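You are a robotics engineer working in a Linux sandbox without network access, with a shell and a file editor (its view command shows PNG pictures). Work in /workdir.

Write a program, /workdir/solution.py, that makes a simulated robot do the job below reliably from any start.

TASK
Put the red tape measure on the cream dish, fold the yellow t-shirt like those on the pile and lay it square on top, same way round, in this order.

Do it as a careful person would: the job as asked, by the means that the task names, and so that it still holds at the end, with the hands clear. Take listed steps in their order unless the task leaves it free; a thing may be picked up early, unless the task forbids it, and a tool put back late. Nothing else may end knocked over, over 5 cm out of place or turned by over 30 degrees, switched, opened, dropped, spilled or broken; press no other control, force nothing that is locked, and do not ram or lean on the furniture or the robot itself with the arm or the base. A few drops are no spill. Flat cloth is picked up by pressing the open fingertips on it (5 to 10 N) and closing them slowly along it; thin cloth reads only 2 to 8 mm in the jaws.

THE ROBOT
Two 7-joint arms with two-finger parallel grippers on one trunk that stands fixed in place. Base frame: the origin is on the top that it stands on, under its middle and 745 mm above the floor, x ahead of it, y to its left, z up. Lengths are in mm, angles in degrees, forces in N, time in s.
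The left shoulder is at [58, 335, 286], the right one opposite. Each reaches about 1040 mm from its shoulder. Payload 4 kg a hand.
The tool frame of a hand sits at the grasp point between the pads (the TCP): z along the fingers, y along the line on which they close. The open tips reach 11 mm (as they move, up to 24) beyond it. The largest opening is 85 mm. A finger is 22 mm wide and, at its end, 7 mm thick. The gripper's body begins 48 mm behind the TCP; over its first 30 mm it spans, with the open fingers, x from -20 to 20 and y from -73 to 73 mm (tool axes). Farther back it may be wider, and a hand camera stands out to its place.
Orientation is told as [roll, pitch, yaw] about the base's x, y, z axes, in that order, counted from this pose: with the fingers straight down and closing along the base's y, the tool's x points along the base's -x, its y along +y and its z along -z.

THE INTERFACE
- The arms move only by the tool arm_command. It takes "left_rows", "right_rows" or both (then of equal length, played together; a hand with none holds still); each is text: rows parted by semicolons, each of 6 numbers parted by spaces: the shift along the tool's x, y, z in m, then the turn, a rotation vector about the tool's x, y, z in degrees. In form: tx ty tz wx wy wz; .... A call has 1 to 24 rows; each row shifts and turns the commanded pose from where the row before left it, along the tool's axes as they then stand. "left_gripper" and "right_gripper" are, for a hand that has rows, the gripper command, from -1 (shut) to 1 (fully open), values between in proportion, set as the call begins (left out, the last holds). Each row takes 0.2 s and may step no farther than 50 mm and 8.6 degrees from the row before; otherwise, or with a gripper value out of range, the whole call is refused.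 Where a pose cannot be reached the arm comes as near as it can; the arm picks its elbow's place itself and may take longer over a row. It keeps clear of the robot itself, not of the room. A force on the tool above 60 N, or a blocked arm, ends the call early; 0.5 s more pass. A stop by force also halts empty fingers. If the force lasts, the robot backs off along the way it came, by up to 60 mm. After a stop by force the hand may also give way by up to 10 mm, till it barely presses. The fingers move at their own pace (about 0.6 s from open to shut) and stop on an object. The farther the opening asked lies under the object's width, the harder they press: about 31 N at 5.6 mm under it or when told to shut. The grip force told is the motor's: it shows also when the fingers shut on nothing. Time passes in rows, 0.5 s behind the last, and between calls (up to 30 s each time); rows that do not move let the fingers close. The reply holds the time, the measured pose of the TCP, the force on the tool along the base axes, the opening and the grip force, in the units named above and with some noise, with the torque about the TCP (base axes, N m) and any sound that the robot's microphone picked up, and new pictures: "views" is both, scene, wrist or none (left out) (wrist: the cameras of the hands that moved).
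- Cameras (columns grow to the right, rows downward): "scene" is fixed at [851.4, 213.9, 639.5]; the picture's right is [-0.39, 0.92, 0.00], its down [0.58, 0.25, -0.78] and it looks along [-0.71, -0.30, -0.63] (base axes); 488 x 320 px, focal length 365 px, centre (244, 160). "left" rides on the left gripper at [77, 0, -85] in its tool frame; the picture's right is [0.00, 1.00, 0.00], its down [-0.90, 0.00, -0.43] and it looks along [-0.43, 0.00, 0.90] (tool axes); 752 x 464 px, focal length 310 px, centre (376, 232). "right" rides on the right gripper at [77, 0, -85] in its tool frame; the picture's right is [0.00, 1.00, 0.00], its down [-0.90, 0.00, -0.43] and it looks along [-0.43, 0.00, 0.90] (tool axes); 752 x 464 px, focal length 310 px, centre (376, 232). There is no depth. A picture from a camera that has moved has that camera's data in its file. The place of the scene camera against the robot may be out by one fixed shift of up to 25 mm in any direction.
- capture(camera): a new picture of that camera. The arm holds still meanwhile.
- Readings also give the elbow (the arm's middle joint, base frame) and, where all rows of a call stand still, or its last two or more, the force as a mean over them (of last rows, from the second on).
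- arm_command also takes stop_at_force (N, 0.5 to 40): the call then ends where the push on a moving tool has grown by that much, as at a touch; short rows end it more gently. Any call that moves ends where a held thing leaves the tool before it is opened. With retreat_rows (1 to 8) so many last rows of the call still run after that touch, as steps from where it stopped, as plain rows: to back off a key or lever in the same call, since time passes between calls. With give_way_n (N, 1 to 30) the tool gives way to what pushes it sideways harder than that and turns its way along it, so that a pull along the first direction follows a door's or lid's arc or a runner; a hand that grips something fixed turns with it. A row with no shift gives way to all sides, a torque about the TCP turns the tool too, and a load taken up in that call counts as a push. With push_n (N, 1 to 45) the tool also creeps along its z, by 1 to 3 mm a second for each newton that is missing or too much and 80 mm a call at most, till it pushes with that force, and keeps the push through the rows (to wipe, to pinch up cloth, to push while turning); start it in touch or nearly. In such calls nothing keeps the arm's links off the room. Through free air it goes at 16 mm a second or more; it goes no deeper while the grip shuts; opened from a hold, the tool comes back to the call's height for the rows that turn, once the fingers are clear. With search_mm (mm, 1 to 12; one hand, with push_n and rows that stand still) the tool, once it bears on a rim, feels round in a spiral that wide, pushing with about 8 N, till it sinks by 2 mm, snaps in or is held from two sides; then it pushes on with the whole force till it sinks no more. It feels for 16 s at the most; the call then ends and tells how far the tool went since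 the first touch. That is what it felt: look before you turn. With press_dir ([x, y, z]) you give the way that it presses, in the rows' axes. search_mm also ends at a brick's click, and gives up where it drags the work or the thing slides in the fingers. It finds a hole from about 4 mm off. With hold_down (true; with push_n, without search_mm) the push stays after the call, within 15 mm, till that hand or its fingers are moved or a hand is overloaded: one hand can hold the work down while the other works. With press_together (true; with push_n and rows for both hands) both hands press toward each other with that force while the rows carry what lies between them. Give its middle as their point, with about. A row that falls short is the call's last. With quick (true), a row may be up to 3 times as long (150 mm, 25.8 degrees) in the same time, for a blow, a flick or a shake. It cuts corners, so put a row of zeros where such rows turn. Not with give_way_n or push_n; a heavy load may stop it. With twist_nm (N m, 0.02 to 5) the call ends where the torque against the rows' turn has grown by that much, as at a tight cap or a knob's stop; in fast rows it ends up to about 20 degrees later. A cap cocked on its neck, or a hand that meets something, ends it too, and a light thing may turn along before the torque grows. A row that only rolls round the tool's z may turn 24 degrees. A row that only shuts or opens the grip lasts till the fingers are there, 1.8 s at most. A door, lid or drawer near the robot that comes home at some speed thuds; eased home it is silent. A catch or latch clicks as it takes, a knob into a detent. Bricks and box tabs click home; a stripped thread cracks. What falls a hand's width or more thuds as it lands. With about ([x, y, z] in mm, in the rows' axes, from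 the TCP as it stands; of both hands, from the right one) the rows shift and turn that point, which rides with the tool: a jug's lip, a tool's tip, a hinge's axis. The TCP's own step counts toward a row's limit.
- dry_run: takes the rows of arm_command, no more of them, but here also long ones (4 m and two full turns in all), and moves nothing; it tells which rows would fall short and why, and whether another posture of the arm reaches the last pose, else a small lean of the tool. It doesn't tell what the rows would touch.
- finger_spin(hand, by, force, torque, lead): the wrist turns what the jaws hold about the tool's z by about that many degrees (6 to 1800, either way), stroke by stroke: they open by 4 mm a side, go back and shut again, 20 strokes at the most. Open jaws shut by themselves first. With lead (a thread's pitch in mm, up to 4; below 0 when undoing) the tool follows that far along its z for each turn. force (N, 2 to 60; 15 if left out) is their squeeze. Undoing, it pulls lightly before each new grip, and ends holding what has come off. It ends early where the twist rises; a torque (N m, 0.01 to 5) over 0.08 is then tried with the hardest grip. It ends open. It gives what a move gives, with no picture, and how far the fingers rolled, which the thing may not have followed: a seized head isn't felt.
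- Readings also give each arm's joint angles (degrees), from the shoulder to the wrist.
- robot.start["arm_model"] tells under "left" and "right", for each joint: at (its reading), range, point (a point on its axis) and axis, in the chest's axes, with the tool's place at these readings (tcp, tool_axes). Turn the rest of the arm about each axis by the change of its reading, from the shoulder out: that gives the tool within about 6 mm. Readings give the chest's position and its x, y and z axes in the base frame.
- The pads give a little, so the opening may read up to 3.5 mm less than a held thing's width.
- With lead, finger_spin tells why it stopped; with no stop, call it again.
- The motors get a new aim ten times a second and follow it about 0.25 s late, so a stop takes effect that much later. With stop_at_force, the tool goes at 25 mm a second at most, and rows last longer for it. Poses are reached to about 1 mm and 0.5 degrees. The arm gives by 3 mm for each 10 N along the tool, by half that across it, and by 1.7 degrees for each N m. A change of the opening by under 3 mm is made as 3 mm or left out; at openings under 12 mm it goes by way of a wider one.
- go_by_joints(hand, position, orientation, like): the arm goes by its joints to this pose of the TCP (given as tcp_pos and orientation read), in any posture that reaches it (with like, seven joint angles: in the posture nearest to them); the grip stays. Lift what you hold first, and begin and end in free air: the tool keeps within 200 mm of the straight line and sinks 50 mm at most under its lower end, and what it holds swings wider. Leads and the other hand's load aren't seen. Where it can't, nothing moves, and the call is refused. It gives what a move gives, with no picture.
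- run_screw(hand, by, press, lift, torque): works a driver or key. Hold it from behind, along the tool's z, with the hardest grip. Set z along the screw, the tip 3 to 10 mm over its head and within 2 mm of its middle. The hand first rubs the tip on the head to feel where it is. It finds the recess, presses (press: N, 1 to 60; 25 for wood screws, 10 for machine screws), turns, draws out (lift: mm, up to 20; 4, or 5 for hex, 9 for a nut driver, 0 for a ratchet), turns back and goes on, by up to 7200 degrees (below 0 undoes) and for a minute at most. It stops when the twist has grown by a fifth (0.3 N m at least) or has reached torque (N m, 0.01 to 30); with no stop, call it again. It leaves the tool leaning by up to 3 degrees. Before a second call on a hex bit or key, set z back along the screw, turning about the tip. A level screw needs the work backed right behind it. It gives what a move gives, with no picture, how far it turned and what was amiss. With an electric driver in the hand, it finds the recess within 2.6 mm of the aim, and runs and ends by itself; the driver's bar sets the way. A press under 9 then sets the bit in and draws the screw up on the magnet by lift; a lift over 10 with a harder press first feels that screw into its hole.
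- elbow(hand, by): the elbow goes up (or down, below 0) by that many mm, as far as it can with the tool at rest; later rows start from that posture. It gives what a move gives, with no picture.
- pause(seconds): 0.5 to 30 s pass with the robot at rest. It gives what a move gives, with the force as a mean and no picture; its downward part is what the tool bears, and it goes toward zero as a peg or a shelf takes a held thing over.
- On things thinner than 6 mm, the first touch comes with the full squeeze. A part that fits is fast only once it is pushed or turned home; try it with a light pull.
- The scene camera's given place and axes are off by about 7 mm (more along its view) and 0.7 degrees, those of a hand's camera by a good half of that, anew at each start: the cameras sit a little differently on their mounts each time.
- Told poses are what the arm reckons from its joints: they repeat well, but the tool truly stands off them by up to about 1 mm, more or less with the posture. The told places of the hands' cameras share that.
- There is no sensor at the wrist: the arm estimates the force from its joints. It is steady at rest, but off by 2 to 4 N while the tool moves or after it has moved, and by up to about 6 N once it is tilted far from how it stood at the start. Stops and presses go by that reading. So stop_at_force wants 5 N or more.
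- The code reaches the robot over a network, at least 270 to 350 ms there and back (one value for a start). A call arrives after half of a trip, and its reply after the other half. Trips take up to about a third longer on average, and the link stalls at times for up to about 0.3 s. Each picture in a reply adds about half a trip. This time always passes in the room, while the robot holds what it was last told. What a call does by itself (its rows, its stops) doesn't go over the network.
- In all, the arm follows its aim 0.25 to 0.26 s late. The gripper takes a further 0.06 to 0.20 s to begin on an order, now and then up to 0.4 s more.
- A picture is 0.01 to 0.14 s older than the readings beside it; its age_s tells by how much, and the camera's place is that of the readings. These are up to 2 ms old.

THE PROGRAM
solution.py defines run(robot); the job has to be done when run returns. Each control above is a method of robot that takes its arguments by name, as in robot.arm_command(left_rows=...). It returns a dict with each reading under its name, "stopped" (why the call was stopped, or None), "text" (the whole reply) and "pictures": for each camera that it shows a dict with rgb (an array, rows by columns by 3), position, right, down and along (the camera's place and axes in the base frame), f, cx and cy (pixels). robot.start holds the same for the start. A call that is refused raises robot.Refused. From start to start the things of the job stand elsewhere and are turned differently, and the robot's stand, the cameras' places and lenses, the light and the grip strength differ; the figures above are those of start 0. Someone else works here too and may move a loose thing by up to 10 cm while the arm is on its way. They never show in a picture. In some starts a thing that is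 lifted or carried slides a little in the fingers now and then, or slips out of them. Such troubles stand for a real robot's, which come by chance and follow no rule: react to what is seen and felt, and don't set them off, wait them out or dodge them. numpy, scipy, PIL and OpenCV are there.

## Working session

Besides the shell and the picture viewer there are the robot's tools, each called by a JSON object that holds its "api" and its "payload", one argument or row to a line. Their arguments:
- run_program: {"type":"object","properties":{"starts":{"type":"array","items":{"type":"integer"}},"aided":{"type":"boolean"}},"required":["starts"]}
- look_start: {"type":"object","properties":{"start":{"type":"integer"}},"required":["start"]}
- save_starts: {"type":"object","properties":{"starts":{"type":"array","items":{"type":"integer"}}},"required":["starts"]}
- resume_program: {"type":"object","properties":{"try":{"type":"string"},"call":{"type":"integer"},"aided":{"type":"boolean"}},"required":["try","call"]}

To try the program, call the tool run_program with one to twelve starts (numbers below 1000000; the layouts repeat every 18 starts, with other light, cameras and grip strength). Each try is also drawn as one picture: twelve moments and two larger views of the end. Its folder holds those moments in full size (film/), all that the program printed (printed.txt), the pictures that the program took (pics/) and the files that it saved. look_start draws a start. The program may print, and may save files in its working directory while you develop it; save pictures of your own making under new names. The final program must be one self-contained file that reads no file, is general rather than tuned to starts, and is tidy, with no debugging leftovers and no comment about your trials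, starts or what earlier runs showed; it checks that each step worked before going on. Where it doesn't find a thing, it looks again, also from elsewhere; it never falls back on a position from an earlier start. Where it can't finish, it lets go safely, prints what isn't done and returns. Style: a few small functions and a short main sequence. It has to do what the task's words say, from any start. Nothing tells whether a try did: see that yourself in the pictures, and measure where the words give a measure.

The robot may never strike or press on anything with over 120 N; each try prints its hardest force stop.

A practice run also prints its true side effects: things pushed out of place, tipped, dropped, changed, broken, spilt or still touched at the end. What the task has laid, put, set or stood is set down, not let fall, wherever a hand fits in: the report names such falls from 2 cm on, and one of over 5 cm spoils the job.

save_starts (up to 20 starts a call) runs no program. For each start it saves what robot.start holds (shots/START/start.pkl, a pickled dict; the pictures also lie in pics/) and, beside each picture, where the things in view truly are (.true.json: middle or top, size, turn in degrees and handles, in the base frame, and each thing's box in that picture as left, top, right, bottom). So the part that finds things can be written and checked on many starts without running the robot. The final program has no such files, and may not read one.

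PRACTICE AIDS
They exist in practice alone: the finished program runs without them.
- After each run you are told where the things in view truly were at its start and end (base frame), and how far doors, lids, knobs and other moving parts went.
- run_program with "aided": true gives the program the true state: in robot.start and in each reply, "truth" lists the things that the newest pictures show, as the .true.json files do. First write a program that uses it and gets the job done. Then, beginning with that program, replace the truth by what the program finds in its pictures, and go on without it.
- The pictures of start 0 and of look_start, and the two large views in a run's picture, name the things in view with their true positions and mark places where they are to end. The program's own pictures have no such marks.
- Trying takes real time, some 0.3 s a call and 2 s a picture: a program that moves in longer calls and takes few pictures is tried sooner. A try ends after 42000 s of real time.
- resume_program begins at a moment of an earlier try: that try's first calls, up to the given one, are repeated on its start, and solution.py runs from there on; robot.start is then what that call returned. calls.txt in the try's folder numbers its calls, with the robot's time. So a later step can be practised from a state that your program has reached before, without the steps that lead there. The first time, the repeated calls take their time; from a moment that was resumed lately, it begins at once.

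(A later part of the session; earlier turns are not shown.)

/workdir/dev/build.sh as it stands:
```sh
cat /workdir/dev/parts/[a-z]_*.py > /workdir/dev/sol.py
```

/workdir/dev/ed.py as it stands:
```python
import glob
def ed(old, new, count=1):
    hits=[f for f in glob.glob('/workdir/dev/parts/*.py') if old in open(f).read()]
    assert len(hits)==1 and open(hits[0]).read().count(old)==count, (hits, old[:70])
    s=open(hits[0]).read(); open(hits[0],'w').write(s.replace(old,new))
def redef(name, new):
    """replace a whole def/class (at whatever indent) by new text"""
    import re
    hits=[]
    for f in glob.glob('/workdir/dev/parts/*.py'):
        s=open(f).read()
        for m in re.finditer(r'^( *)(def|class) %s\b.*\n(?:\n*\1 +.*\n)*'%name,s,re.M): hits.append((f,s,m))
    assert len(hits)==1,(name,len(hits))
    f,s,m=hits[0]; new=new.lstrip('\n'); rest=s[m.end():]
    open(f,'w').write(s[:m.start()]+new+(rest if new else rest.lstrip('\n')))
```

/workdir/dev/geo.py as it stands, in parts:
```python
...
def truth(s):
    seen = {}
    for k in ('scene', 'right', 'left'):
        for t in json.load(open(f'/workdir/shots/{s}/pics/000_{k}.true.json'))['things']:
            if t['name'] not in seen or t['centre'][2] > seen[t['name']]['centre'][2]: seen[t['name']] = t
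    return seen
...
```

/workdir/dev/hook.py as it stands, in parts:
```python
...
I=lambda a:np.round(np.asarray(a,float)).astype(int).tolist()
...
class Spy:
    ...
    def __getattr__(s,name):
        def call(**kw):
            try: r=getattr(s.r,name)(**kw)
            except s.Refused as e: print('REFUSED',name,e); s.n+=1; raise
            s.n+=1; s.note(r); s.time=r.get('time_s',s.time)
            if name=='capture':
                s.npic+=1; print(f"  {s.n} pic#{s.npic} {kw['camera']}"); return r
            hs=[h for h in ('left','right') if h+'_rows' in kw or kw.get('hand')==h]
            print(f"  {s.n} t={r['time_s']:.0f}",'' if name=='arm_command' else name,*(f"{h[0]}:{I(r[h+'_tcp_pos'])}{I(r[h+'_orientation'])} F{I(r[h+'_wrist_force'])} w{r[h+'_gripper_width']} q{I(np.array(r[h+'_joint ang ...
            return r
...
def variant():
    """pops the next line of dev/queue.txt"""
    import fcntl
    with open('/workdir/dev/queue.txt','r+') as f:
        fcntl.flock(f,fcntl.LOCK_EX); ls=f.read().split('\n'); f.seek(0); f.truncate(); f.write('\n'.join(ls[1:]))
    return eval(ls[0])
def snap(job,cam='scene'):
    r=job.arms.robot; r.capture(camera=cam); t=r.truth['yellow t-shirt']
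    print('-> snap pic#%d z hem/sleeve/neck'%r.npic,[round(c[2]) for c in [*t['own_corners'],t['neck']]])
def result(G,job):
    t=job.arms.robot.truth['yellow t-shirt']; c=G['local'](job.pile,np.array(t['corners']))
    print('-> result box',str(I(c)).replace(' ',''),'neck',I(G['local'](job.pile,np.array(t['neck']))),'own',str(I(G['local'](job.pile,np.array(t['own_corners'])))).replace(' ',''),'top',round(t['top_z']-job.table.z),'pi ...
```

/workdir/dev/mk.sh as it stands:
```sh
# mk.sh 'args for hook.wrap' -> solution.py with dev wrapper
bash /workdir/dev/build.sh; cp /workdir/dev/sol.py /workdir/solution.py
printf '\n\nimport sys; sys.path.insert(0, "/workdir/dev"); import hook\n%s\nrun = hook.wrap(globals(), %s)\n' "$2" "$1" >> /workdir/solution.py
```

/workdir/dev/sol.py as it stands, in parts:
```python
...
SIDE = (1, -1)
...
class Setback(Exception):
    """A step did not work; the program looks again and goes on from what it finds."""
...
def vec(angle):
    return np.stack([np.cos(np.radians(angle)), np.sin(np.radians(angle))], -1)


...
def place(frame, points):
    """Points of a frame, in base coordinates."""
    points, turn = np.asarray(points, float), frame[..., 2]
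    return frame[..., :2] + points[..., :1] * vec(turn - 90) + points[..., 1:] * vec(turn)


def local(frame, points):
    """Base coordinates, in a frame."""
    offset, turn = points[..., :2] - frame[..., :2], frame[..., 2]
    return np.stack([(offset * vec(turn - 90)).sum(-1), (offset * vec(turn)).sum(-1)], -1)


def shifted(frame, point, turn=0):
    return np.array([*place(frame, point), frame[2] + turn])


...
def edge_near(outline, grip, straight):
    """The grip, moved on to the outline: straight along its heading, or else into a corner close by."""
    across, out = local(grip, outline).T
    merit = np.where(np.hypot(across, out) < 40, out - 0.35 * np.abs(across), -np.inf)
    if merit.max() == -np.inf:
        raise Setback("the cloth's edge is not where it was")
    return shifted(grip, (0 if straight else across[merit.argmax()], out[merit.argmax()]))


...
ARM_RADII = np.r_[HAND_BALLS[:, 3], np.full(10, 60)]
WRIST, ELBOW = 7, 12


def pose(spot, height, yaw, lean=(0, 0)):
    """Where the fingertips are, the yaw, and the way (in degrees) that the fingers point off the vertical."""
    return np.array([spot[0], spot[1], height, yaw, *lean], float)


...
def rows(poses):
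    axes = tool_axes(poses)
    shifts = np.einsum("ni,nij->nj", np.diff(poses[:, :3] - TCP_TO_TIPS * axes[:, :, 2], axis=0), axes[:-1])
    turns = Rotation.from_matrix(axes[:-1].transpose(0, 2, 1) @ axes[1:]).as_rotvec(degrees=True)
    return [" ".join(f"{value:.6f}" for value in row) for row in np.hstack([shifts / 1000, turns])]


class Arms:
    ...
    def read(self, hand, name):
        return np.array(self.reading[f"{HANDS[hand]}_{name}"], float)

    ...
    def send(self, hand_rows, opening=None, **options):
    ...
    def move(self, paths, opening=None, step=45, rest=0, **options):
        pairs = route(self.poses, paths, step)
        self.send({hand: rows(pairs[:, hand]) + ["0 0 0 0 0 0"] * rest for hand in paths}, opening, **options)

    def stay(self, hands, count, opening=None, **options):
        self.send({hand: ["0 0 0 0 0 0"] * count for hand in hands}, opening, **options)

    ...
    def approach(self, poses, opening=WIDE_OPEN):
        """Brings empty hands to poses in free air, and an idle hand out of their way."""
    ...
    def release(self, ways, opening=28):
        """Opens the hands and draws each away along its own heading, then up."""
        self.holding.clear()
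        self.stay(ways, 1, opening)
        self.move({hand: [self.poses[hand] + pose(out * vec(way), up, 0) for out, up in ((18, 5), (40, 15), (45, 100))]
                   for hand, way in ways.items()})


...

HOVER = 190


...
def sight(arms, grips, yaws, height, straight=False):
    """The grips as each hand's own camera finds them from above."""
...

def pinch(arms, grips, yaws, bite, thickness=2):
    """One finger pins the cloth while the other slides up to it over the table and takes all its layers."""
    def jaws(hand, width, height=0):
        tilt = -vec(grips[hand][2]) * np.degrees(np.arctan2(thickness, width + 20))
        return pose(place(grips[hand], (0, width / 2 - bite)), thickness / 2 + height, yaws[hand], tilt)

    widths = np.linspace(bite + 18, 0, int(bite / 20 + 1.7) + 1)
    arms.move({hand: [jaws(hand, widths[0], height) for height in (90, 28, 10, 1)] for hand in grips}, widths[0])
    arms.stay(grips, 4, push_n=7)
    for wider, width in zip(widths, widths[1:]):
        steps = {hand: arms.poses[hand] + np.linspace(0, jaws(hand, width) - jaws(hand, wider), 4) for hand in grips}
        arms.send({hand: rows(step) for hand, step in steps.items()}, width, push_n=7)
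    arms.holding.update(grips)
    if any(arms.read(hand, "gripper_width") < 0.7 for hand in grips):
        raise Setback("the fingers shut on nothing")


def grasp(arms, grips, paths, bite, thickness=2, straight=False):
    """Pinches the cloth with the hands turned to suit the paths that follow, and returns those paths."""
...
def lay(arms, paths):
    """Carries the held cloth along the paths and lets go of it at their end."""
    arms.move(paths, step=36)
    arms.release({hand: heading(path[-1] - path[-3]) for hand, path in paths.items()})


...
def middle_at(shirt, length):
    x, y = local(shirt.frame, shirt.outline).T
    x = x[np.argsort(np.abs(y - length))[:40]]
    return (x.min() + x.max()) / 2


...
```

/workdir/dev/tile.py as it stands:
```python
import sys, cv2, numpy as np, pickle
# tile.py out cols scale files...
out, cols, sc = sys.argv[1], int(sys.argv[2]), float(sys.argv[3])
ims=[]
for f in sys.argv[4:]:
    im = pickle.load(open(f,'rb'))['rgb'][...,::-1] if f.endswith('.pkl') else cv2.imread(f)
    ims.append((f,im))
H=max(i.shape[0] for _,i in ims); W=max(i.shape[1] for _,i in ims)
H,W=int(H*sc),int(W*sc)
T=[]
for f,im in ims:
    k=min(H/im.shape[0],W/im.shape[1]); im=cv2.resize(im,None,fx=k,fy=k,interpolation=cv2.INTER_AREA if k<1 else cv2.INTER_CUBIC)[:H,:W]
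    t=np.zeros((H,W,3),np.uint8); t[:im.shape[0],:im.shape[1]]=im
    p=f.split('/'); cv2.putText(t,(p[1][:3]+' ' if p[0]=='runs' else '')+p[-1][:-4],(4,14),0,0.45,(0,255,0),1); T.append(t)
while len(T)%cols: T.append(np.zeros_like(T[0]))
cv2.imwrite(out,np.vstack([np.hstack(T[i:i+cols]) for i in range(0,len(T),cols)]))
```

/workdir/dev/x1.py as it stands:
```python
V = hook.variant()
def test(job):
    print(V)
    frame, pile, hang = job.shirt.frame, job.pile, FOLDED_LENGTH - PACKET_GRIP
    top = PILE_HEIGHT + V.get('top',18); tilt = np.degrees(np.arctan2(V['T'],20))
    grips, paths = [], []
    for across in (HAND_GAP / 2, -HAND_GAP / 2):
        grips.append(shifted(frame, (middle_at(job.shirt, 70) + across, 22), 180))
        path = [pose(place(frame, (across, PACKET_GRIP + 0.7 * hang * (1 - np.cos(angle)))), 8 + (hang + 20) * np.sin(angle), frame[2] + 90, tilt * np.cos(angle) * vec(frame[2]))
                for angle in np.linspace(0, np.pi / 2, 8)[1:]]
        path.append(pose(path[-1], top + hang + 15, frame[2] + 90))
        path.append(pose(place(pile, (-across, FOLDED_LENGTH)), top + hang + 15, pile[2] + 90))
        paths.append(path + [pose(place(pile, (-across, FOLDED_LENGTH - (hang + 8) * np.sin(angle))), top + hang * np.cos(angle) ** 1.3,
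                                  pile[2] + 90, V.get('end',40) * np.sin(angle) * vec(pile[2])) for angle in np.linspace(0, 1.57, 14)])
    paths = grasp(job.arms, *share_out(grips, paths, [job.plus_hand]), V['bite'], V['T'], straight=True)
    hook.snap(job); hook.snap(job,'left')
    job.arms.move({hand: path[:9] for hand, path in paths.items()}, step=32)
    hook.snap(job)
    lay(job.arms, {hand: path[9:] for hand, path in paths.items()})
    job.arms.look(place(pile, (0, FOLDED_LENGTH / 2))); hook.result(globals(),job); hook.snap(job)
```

```bash
cd /workdir/dev; python3 - <<'E'
from ed import *
ed("arms.stay(grips, 4, push_n=7)","arms.stay(grips, 3, push_n=PRESS)")
ed("width, push_n=7)","width, push_n=PRESS)")
ed("HOVER = 190\n","HOVER, PRESS = 190, 10\n")
s=open('hook.py').read()
s=s.replace("""F{I(r[h+'_wrist_force'])} w""","""F{I(r[h+'_wrist_force'])}{' z%.1f'%r[h+'_tcp_pos'][2] if 'push_n' in kw else ''} w""")
open('hook.py','w').write(s)
s=open('x1.py').read()
s=s.replace("    paths = grasp(","""    if V.get('probe'):
        a=job.arms
        for y in (-25,62):
            ps={h:pose(place(frame,(77*SIDE[h],y)),0,277) for h in (0,1)}
            if y<0: a.approach({h:p+pose((0,0),130,0) for h,p in ps.items()},0)
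            a.move({h:[p+pose((0,0),z,0) for z in (45,25,12 if y>0 else 4)] for h,p in ps.items()})
            for f in (3,6,10,18): a.stay([0,1],6 if f==3 else 3,push_n=f)
            a.move({h:[p+pose((0,0),45,0)] for h,p in ps.items()})
    globals()['PRESS']=V.get('press',10)
    paths = grasp(""")
open('x1.py','w').write(s)
E
cat > queue.txt <<'E'
dict(st='025_start15/s155_lay_on_pile',T=5,bite=40,end=20,probe=1)
E
cd ..; bash dev/mk.sh 'resume=("/workdir/runs/"+V["st"]+".pkl",test)' "$(cat dev/x1.py)"
```

```text
(no output)
```

{"api": "resume_program", "payload": {
  "try": "025_start15",
  "call": 155,
  "aided": true
}}

```text
start 15: the program ran to its end; ended at 429 s after 34 calls; force stops 0; side effects: none; picture: runs/031_start15/film.png
truly, at the start (base frame, mm): red tape measure middle [295.0, 275.0, 1.0], turned -143.0 degrees; cream dish middle [311.0, 460.0, 2.0], turned 123.0 degrees; yellow t-shirt middle [130.0, -78.0, 16.0], its own corners (two of the hem, then the upper outer ends) [[123.0, -60.0, -8.0], [103.0, -124.0, -8.0], [91.0, -164.0, -4.0], [140.0, 21.0, -8.0]], the middle of its top edge [45.0, -155.0, -8.0], 24% lying open; folded yellow t-shirt middle [668.0, 324.0, 39.0]; shallow palm tray middle [425.0, 704.0, 13.0], turned 36.0 degrees; folded yellow t-shirt middle [665.0, 329.0, 20.0]; folded yellow t-shirt middle [665.0, 320.0, 0.0]
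truly, at the end (base frame, mm): red tape measure middle [307.0, 454.0, 6.0], turned -143.0 degrees; cream dish middle [311.0, 460.0, 2.0], turned 123.0 degrees; yellow t-shirt middle [613.0, 219.0, 33.0], its own corners (two of the hem, then the upper outer ends) [[621.0, 339.0, 64.0], [716.0, 338.0, 68.0], [544.0, 135.0, 4.0], [608.0, 222.0, 3.0]], the middle of its top edge [563.0, 112.0, -8.0], 29% lying open; folded yellow t-shirt middle [673.0, 324.0, 39.0]; folded yellow t-shirt middle [665.0, 329.0, 19.0]; folded yellow t-shirt middle [665.0, 321.0, 0.0]
```

```bash
cd /workdir; for r in 031; do cut -c1-200 runs/$r*/log.txt | grep -E 'push|->|Err|Setb|STOP|NOTE' | sed 's/ q\[[-0-9,]*\]//g; s/push_n//'; done; python3 dev/tile.py dev/v.png 3 0.7 $(ls runs/031*/pics/*.png | tail -5)
```

```text
  159 t=375  l:[494,173,15][0,0,-83] F[0,1,1] z15.3 w0.0 r:[514,20,14][0,0,-83] F[0,-1,3] z14.5 w0.0  
  160 t=376  l:[494,173,15][0,0,-83] F[-1,2,6] z14.8 w0.0 r:[514,20,14][0,0,-83] F[-1,-2,7] z14.4 w0.0  
  161 t=378  l:[494,173,15][0,0,-83] F[-3,1,10] z15.0 w0.0 r:[514,20,14][0,0,-83] F[-2,-2,10] z14.4 w0.0  
  162 t=379  l:[494,173,15][0,0,-83] F[-5,2,18] z15.0 w0.0 r:[514,20,14][0,0,-83] F[-5,-5,19] z14.4 w0.0  
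  165 t=384  l:[408,162,25][0,0,-83] F[-1,1,3] z24.6 w0.0 r:[427,10,22][0,0,-83] F[-1,0,2] z22.4 w0.0  
  166 t=386  l:[408,162,23][0,0,-83] F[0,1,4] z23.1 w0.0 r:[427,10,22][0,0,-83] F[-2,-1,5] z21.9 w0.0  
  167 t=387  l:[408,161,22][0,-1,-83] F[0,1,8] z21.8 w0.0 r:[427,10,21][0,0,-83] F[-2,-2,10] z20.9 w0.0  
  168 t=388  l:[408,161,21][0,-1,-83] F[-1,2,17] z21.0 w0.0 r:[428,11,21][0,0,-83] F[-4,-3,18] z20.6 w0.0  
  174 t=397  l:[467,170,15][-4,0,-83] F[-2,2,8] z15.0 w58.8 r:[481,18,14][-4,0,-82] F[-1,-1,10] z14.2 w58.8  
  175 t=399  l:[458,168,18][-5,0,-83] F[-2,1,12] z17.8 w39.7 r:[472,18,16][-5,0,-82] F[-1,0,12] z15.5 w40.3  
  176 t=401  l:[451,167,20][-7,-1,-83] F[-2,1,10] z19.5 w20.4 r:[466,17,18][-7,0,-83] F[1,0,12] z18.0 w19.1  
  177 t=403  l:[446,166,20][-14,0,-83] F[0,3,12] z20.1 w2.7 r:[461,16,20][-14,0,-83] F[4,-1,13] z19.5 w2.3  
-> snap pic#3 z hem/sleeve/neck [0, -6, 7, 4, -8]
-> snap pic#4 z hem/sleeve/neck [0, -6, 7, 4, -8]
-> snap pic#5 z hem/sleeve/neck [216, 155, 6, 8, -8]
-> result box [[-24,219],[-69,56],[275,140],[273,174]] neck [221, 193] own [[23,67],[-46,132],[219,163],[113,143]] top 104 pic#6
-> snap pic#7 z hem/sleeve/neck [64, 68, 4, 3, -8]
```

View /workdir/dev/v.png

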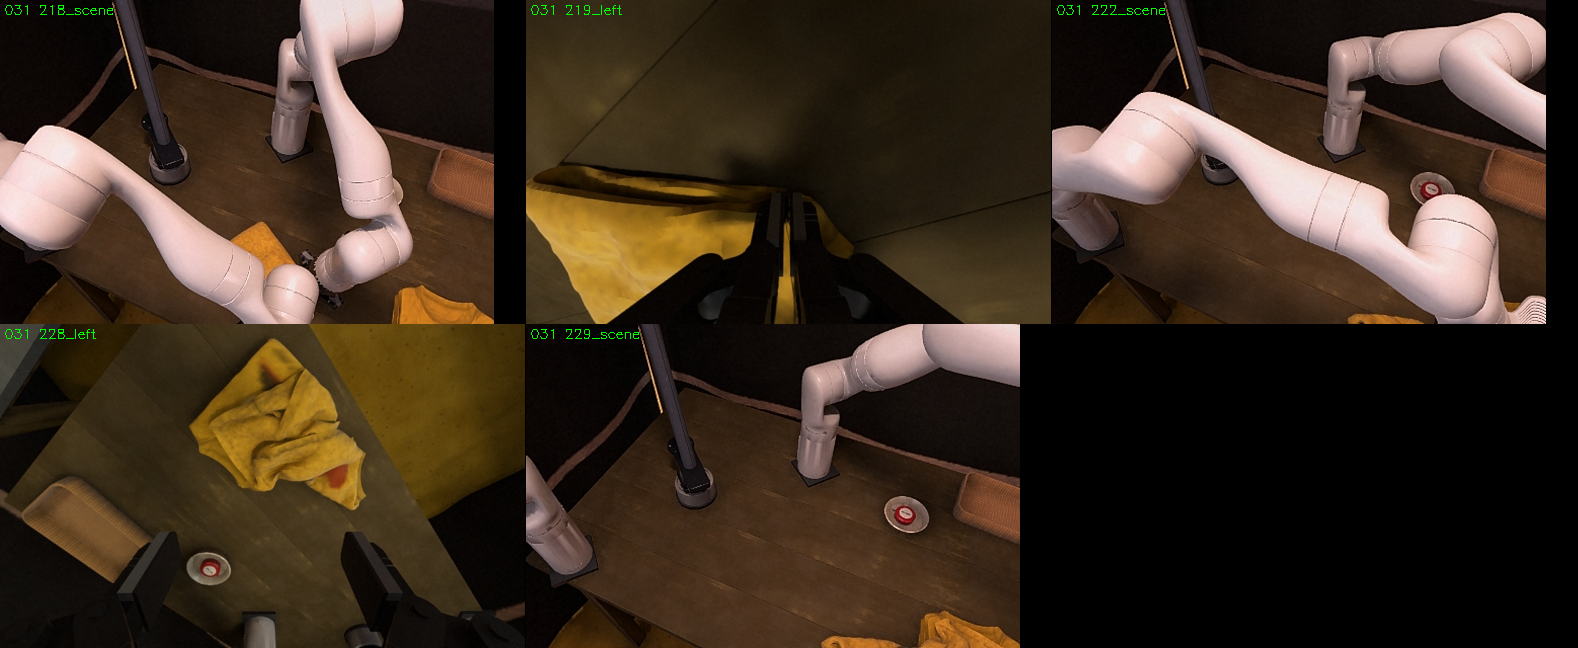

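```bash
cd /workdir/dev; cat > x2.py <<'E'
V = hook.variant()
def test(job):
    print(V); arms=job.arms; frame=job.shirt.frame; bite=V['bite']; r=arms.robot
    def show():
        for h in V.get('cams',['left']): r.capture(camera=h)
        t=r.truth['yellow t-shirt']; q=np.array([*t['own_corners'][:2],t['neck']]); print('-> y',local(frame,q)[:,1].round(),'z',q[:,2].round()+9,'w',[float(arms.read(h,'gripper_width')) for h in (0,1)],'tcp',[float(arms.read(h,'tcp_pos')[2]) for h in (0,1)],'F',[round(arms.read(h,'wrist_force')[2]) for h in (0,1)])
    grips={h:shifted(frame,(middle_at(job.shirt,70)+77*SIDE[h],22),180) for h in (0,1)}; yaws={0:277,1:277}
    grips=sight(arms,grips,yaws,8,True); print('-> grips',local(frame,np.array(list(grips.values()))).round())
    def jaws(hand,width,height=0):
        tilt=-vec(grips[hand][2])*min(V.get('cap',16),np.degrees(np.arctan2(V['gap'],width+7)))
        return pose(place(grips[hand],(0,width/2-bite)),3+height,yaws[hand],tilt)
    widths=V['w']
    arms.move({h:[jaws(h,widths[0],z) for z in (90,28,10,1)] for h in grips},widths[0])
    arms.stay(grips,5,push_n=V['press']); show()
    for wider,width in zip(widths,widths[1:]):
        steps={h:arms.poses[h]+np.linspace(0,jaws(h,max(width,8))-jaws(h,wider),2) for h in grips}
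        arms.send({h:rows(s)+["0 0 0 0 0 0"] for h,s in steps.items()},width,push_n=V['press']); show()
    arms.move({h:[arms.poses[h]+pose(15*vec(frame[2]),70,0)] for h in grips},step=25); show()
E
cat > queue.txt <<'E'
dict(st='025_start15/s155_lay_on_pile',gap=6.5,bite=55,w=[68,48,28,0],press=10)
dict(st='025_start15/s155_lay_on_pile',gap=6.0,bite=40,w=[54,39,24,0],press=25)
E
cd ..; bash dev/mk.sh 'resume=("/workdir/runs/"+V["st"]+".pkl",test)' "$(cat dev/x2.py)"; cat dev/crop.py
```

```text
import sys, cv2, numpy as np, pickle
# crop.py cols scale x0,x1,y0,y1 files
cols, sc, (x0,x1,y0,y1) = int(sys.argv[1]), float(sys.argv[2]), eval(sys.argv[3]); T=[]
for f in sys.argv[4:]:
    im = pickle.load(open(f,'rb'))['rgb'][...,::-1] if f.endswith('.pkl') else cv2.imread(f)
    im = cv2.resize(cv2.resize(im,(752,464))[y0:y1,x0:x1],None,fx=sc,fy=sc,interpolation=cv2.INTER_AREA if sc<1 else cv2.INTER_CUBIC)
    p=f.split('/'); cv2.putText(im,p[1].split('start')[-1]+' '+p[-1][:-4],(3,12),0,0.4,(0,255,0),1); T.append(im)
while len(T)%cols: T.append(T[0]*0)
cv2.imwrite('/workdir/dev/v.png',np.vstack([np.hstack(T[i:i+cols]) for i in range(0,len(T),cols)]))
```

{"api": "resume_program", "payload": {
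  "try": "025_start15",
  "call": 155,
  "aided": true
}}

```text
start 15: the program ran to its end; ended at 385 s after 15 calls; force stops 0; side effects: child tee is still touched; picture: runs/032_start15/film.png
truly, at the start (base frame, mm): red tape measure middle [295.0, 275.0, 1.0], turned -143.0 degrees; cream dish middle [311.0, 460.0, 2.0], turned 123.0 degrees; yellow t-shirt middle [130.0, -78.0, 16.0], its own corners (two of the hem, then the upper outer ends) [[123.0, -60.0, -8.0], [103.0, -124.0, -8.0], [91.0, -164.0, -4.0], [140.0, 21.0, -8.0]], the middle of its top edge [45.0, -155.0, -8.0], 24% lying open; folded yellow t-shirt middle [668.0, 324.0, 39.0]; shallow palm tray middle [425.0, 704.0, 13.0], turned 36.0 degrees; folded yellow t-shirt middle [665.0, 329.0, 20.0]; folded yellow t-shirt middle [665.0, 320.0, 0.0]
truly, at the end (base frame, mm): red tape measure middle [307.0, 454.0, 6.0], turned -143.0 degrees; cream dish middle [311.0, 460.0, 2.0], turned 123.0 degrees; yellow t-shirt middle [355.0, 80.0, 21.0], its own corners (two of the hem, then the upper outer ends) [[431.0, 67.0, 77.0], [423.0, 132.0, 75.0], [383.0, 19.0, 19.0], [367.0, 144.0, 18.0]], the middle of its top edge [436.0, 89.0, 75.0], 21% lying open; folded yellow t-shirt middle [668.0, 324.0, 39.0]; folded yellow t-shirt middle [665.0, 329.0, 20.0]; folded yellow t-shirt middle [665.0, 320.0, 0.0]
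```

{"api": "resume_program", "payload": {
  "try": "025_start15",
  "call": 155,
  "aided": true
}}

```text
start 15: the program ran to its end; ended at 386 s after 15 calls; force stops 0; side effects: child tee is still touched; picture: runs/033_start15/film.png
truly, at the start (base frame, mm): red tape measure middle [295.0, 275.0, 1.0], turned -143.0 degrees; cream dish middle [311.0, 460.0, 2.0], turned 123.0 degrees; yellow t-shirt middle [130.0, -78.0, 16.0], its own corners (two of the hem, then the upper outer ends) [[123.0, -60.0, -8.0], [103.0, -124.0, -8.0], [91.0, -164.0, -4.0], [140.0, 21.0, -8.0]], the middle of its top edge [45.0, -155.0, -8.0], 24% lying open; folded yellow t-shirt middle [668.0, 324.0, 39.0]; shallow palm tray middle [425.0, 704.0, 13.0], turned 36.0 degrees; folded yellow t-shirt middle [665.0, 329.0, 20.0]; folded yellow t-shirt middle [665.0, 320.0, 0.0]
truly, at the end (base frame, mm): red tape measure middle [307.0, 454.0, 6.0], turned -143.0 degrees; cream dish middle [311.0, 460.0, 2.0], turned 123.0 degrees; yellow t-shirt middle [355.0, 79.0, 10.0], its own corners (two of the hem, then the upper outer ends) [[442.0, 69.0, 47.0], [435.0, 135.0, 47.0], [386.0, 19.0, 6.0], [363.0, 144.0, 8.0]], the middle of its top edge [459.0, 96.0, 25.0], 24% lying open; folded yellow t-shirt middle [668.0, 324.0, 39.0]; folded yellow t-shirt middle [665.0, 320.0, 0.0]; folded yellow t-shirt middle [665.0, 329.0, 20.0]
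```

```bash
cd /workdir; for r in 032 033; do cut -c1-200 runs/$r*/log.txt | grep -E -e '->|Err|Setb|STOP|NOTE' ; done; python3 dev/crop.py 5 0.9 200,560,170,400 $(ls runs/032*/pics/*.png | tail -5) $(ls runs/033*/pics/*.png | tail -5)
```

```text
-> grips [[ 78.  -7.]
-> y [25. 23.  5.] z [19.  7.  1.] w [68.9, 69.3] tcp [11.1, 10.3] F [11, 10]
-> y [20. 20.  2.] z [19.  6.  1.] w [48.7, 49.1] tcp [15.2, 14.8] F [17, 15]
-> y [21. 20.  3.] z [18.  9.  7.] w [28.3, 28.8] tcp [17.7, 17.2] F [13, 14]
-> y [30. 33. 24.] z [24. 19. 22.] w [6.7, 6.3] tcp [19.2, 19.0] F [14, 12]
-> y [51. 51. 43.] z [86. 84. 84.] w [6.1, 5.2] tcp [83.6, 81.1] F [2, -2]
-> grips [[ 78.  -7.]
-> y [24. 23.  5.] z [15.  4.  1.] w [56.1, 56.1] tcp [13.6, 13.3] F [26, 25]
-> y [19. 19.  2.] z [15.  4.  1.] w [40.3, 40.3] tcp [16.2, 16.0] F [28, 26]
-> y [19. 18.  0.] z [16.  4.  1.] w [24.8, 23.1] tcp [17.6, 17.4] F [26, 27]
-> y [19. 20.  6.] z [15.  4.  7.] w [6.3, 6.1] tcp [17.9, 18.3] F [27, 27]
-> y [40. 38. 19.] z [56. 56. 34.] w [2.7, 1.7] tcp [74.7, 71.1] F [-1, -1]
```

View /workdir/dev/v.png

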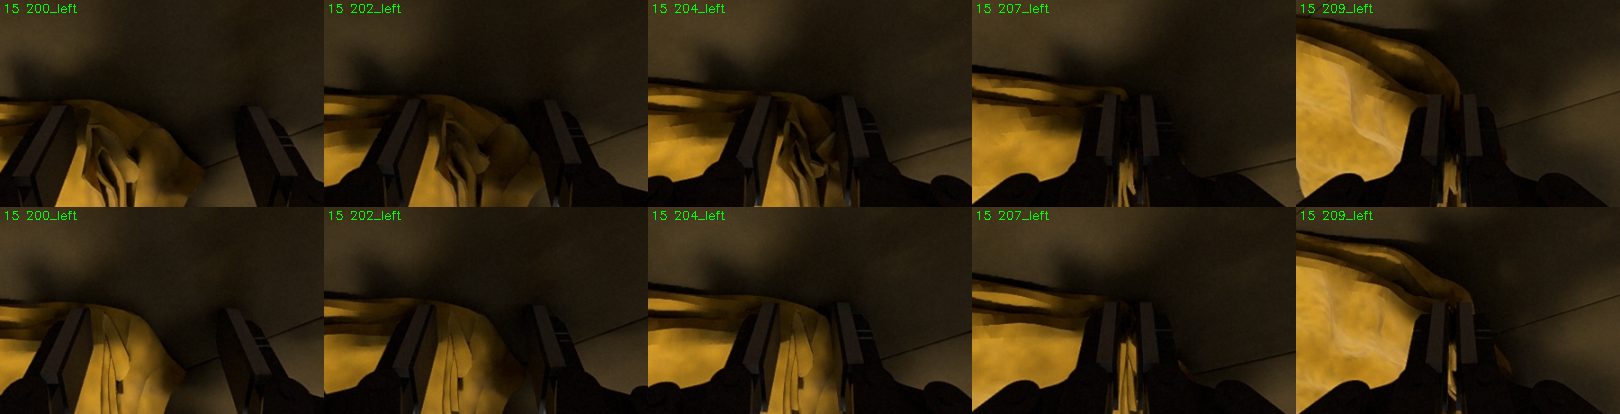

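```bash
cd /workdir/dev
python3 - <<'E'
from ed import *
ed("out - 0.35 * np.abs(across), -np.inf)","out - (3 if straight else 0.35) * np.abs(across), -np.inf)")
redef('pinch','''
def pinch(arms, grips, yaws, bite, thickness=2):
    """One finger pins the cloth while the other slides up to it over the table and takes all its layers."""
    def jaws(hand, width, height=0):
        tilt = -vec(grips[hand][2]) * min(np.degrees(np.arctan2(thickness, width + 7)), 2.5 * thickness)
        return pose(place(grips[hand], (0, width / 2 - bite)), thickness / 2 + height, yaws[hand], tilt)

    widths = np.r_[np.linspace(bite + 20, 26, 2 + (bite > 30)), 0]
    arms.move({hand: [jaws(hand, widths[0], height) for height in (90, 28, 10, 1)] for hand in grips}, widths[0])
    arms.stay(grips, 3, push_n=PRESS)
    for wider, width in zip(widths, widths[1:]):
        steps = {hand: arms.poses[hand] + np.linspace(0, jaws(hand, max(width, thickness)) - jaws(hand, wider), 2) for hand in grips}
        arms.send({hand: rows(step) + [STILL] for hand, step in steps.items()}, width, push_n=PRESS)
    arms.holding.update(grips)
    if any(arms.read(hand, "gripper_width") < 0.7 for hand in grips):
        raise Setback("the fingers shut on nothing")
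''')
ed('["0 0 0 0 0 0"]','[STILL]',2)
ed("WRIST, ELBOW = 7, 12\n","WRIST, ELBOW = 7, 12\nSTILL = \"0 0 0 0 0 0\"\n")
ed("HOVER, PRESS = 190, 10","HOVER, PRESS = 190, 9")
E
sed -i "s/tilt = np.degrees(np.arctan2(V\['T'\],20))/tilt = 16/; s/hook.snap(job); hook.snap(job,'left')/hook.snap(job,'left')/; s/^    hook.snap(job)$/    hook.snap(job,'left')/" x1.py
python3 - <<'E'
s=open('x1.py').read()
s=s.replace("""    lay(job.arms, {hand: path[9:] for hand, path in paths.items()})
""","""    job.arms.move({hand: path[9:] for hand, path in paths.items()}, step=36); hook.snap(job,'left')
    job.arms.release({hand: pile[2]+180 for hand in paths}); hook.snap(job,'left')
""").replace("hook.result(globals(),job); hook.snap(job)","hook.result(globals(),job)")
open('x1.py','w').write(s)
E
cat > queue.txt <<'E'
dict(st='025_start15/s155_lay_on_pile',T=6.5,bite=38,end=20,press=9,top=15)
dict(st='025_start15/s155_lay_on_pile',T=6.5,bite=38,end=42,press=9,top=15)
E
cd ..; bash dev/mk.sh 'resume=("/workdir/runs/"+V["st"]+".pkl",test)' "$(cat dev/x1.py)"
```

```text
(no output)
```

{"api": "resume_program", "payload": {
  "try": "025_start15",
  "call": 155,
  "aided": true
}}

```text
start 15: the program ran to its end; ended at 407 s after 21 calls; force stops 0; side effects: none; picture: runs/034_start15/film.png
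truly, at the start (base frame, mm): red tape measure middle [295.0, 275.0, 1.0], turned -143.0 degrees; cream dish middle [311.0, 460.0, 2.0], turned 123.0 degrees; yellow t-shirt middle [130.0, -78.0, 16.0], its own corners (two of the hem, then the upper outer ends) [[123.0, -60.0, -8.0], [103.0, -124.0, -8.0], [91.0, -164.0, -4.0], [140.0, 21.0, -8.0]], the middle of its top edge [45.0, -155.0, -8.0], 24% lying open; folded yellow t-shirt middle [668.0, 324.0, 39.0]; shallow palm tray middle [425.0, 704.0, 13.0], turned 36.0 degrees; folded yellow t-shirt middle [665.0, 329.0, 20.0]; folded yellow t-shirt middle [665.0, 320.0, 0.0]
truly, at the end (base frame, mm): red tape measure middle [307.0, 454.0, 6.0], turned -143.0 degrees; cream dish middle [311.0, 460.0, 2.0], turned 123.0 degrees; yellow t-shirt middle [666.0, 321.0, 61.0], its own corners (two of the hem, then the upper outer ends) [[568.0, 391.0, 65.0], [639.0, 420.0, 78.0], [619.0, 289.0, 58.0], [713.0, 363.0, 60.0]], the middle of its top edge [608.0, 386.0, 71.0], 25% lying open; folded yellow t-shirt middle [668.0, 324.0, 37.0]; folded yellow t-shirt middle [665.0, 329.0, 18.0]; folded yellow t-shirt middle [665.0, 320.0, 0.0]
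```

{"api": "resume_program", "payload": {
  "try": "025_start15",
  "call": 155,
  "aided": true
}}

```text
start 15: the program ran to its end; ended at 407 s after 21 calls; force stops 0; side effects: none; picture: runs/035_start15/film.png
truly, at the start (base frame, mm): red tape measure middle [295.0, 275.0, 1.0], turned -143.0 degrees; cream dish middle [311.0, 460.0, 2.0], turned 123.0 degrees; yellow t-shirt middle [130.0, -78.0, 16.0], its own corners (two of the hem, then the upper outer ends) [[123.0, -60.0, -8.0], [103.0, -124.0, -8.0], [91.0, -164.0, -4.0], [140.0, 21.0, -8.0]], the middle of its top edge [45.0, -155.0, -8.0], 24% lying open; folded yellow t-shirt middle [668.0, 324.0, 39.0]; shallow palm tray middle [425.0, 704.0, 13.0], turned 36.0 degrees; folded yellow t-shirt middle [665.0, 329.0, 20.0]; folded yellow t-shirt middle [665.0, 320.0, 0.0]
truly, at the end (base frame, mm): red tape measure middle [307.0, 454.0, 6.0], turned -143.0 degrees; cream dish middle [311.0, 460.0, 2.0], turned 123.0 degrees; yellow t-shirt middle [672.0, 318.0, 62.0], its own corners (two of the hem, then the upper outer ends) [[580.0, 385.0, 75.0], [650.0, 415.0, 76.0], [625.0, 289.0, 58.0], [721.0, 357.0, 61.0]], the middle of its top edge [612.0, 384.0, 73.0], 24% lying open; folded yellow t-shirt middle [669.0, 323.0, 37.0]; folded yellow t-shirt middle [665.0, 328.0, 18.0]; folded yellow t-shirt middle [665.0, 320.0, 0.0]
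```

```bash
cd /workdir; for r in 034 035; do cut -c1-200 runs/$r*/log.txt | grep -v 'pic#[0-9]* [lr]' | tail -n +7 | sed 's/push_n//'; done; python3 dev/crop.py 5 0.8 150,600,0,400 $(ls runs/034*/pics/*.png | tail -5) $(ls runs/035*/pics/*.png | tail -5)
```

```text
  163 t=380  l:[439,166,18][-11,0,-83] F[-2,1,10] z18.4 w25.2 q[25,44,8,-103] r:[456,16,18][-11,0,-83] F[2,-2,12] z17.7 w24.8 q[29,56,-17,52]  
  164 t=382  l:[433,164,20][-16,0,-83] F[-1,0,11] z19.7 w8.0 q[23,46,7,-103] r:[449,16,19][-16,1,-83] F[2,-1,10] z18.9 w7.6 q[27,58,-18,54]  
-> snap pic#3 z hem/sleeve/neck [14, 9, 5, 3, 8]
  166 t=388  l:[623,254,248][8,4,-118] F[-1,0,2] w6.7 q[15,31,12,-66] r:[548,112,244][6,16,-117] F[0,2,-2] w6.3 q[36,39,-11,16] 
  167 t=390  l:[792,299,246][10,11,-136] F[0,0,1] w6.7 q[5,53,8,-44] r:[677,185,241][-1,26,-137] F[1,2,-2] w6.3 q[37,57,-7,3] 
-> snap pic#4 z hem/sleeve/neck [245, 234, 159, 154, 238]
  169 t=395  l:[679,422,83][20,0,-137] F[-1,-1,3] w6.7 q[-20,50,-6,-13] r:[561,309,81][18,25,-133] F[0,3,0] w6.3 q[63,71,9,-25] 
-> snap pic#5 z hem/sleeve/neck [89, 77, 53, 57, 84]
  171 t=397  l:[679,422,83][20,0,-137] F[0,-1,2] w27.9 q[-20,50,-5,-13] r:[561,309,80][18,24,-133] F[0,3,-1] w28.3 q[63,72,9,-24] 
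  172 t=399  l:[648,456,181][20,0,-137] F[-1,0,1] w27.9 q[-24,40,-5,-13] r:[529,341,180][17,30,-132] F[1,2,0] w28.3 q[66,64,10,-26] 
-> snap pic#6 z hem/sleeve/neck [65, 78, 58, 60, 71]
  174 t=405  l:[671,329,338][0,0,-178] F[-1,0,1] w85.3 q[-1,46,-2,-2] r:[324,-388,326][0,0,-178] F[1,0,-1] w84.8 q[10,-6,21,12] 
  175 t=406  l:[667,325,344][0,0,-180] F[-1,0,0] w85.3 q[0,46,-2,-1] r:[318,-420,333][0,0,-180] F[1,0,-1] w84.8 q[8,-6,24,16] 
-> result box [[-83,191],[-77,4],[90,-11],[89,204]] neck [1, 24] own [[26,-7],[-45,20],[59,102],[-60,112]] top 103 pic#7
END
  163 t=380  l:[440,166,18][-12,0,-83] F[-2,2,13] z17.8 w25.2 q[24,45,8,-103] r:[456,16,18][-11,1,-83] F[2,-1,12] z17.6 w24.4 q[28,56,-17,52]  
  164 t=381  l:[432,165,19][-16,0,-83] F[-2,1,11] z19.4 w8.4 q[23,47,7,-103] r:[449,15,19][-16,1,-83] F[3,0,9] z18.7 w7.6 q[27,58,-18,54]  
-> snap pic#3 z hem/sleeve/neck [13, 8, 5, 4, 11]
  166 t=388  l:[623,254,248][8,5,-118] F[0,0,1] w6.7 q[16,31,12,-66] r:[548,113,243][5,16,-117] F[-1,1,-1] w6.1 q[37,40,-11,15] 
  167 t=390  l:[792,300,249][10,11,-136] F[-1,-2,0] w6.7 q[5,53,8,-44] r:[676,186,241][0,26,-137] F[1,1,-1] w6.1 q[37,58,-7,3] 
-> snap pic#4 z hem/sleeve/neck [248, 236, 157, 154, 244]
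  169 t=394  l:[675,429,77][42,0,-137] F[1,-2,2] w6.7 q[-42,55,-25,17] r:[558,312,78][31,28,-129] F[2,2,1] w6.1 q[69,75,17,-34] 
-> snap pic#5 z hem/sleeve/neck [93, 76, 56, 57, 89]
  171 t=396  l:[675,429,78][42,1,-137] F[1,-2,1] w27.9 q[-42,55,-25,17] r:[558,312,78][31,28,-129] F[1,1,1] w27.9 q[69,75,17,-34] 
  172 t=398  l:[644,462,177][42,0,-137] F[1,-2,1] w27.9 q[-46,44,-23,11] r:[527,343,177][30,33,-128] F[2,2,0] w27.9 q[73,68,18,-34] 
-> snap pic#6 z hem/sleeve/neck [75, 76, 58, 61, 73]
  174 t=405  l:[680,338,318][0,0,-173] F[-1,1,1] w85.3 q[-2,47,-2,-7] r:[339,-284,306][0,0,-173] F[0,1,-1] w85.3 q[19,-3,10,-3] 
  175 t=406  l:[666,325,344][0,0,-180] F[-1,1,0] w85.3 q[0,46,-4,-1] r:[317,-419,331][0,0,180] F[1,0,-1] w85.3 q[7,-6,24,16] 
-> result box [[-84,198],[-82,20],[84,3],[87,208]] neck [-1, 28] own [[22,5],[-50,31],[54,106],[-62,122]] top 108 pic#7
END
```

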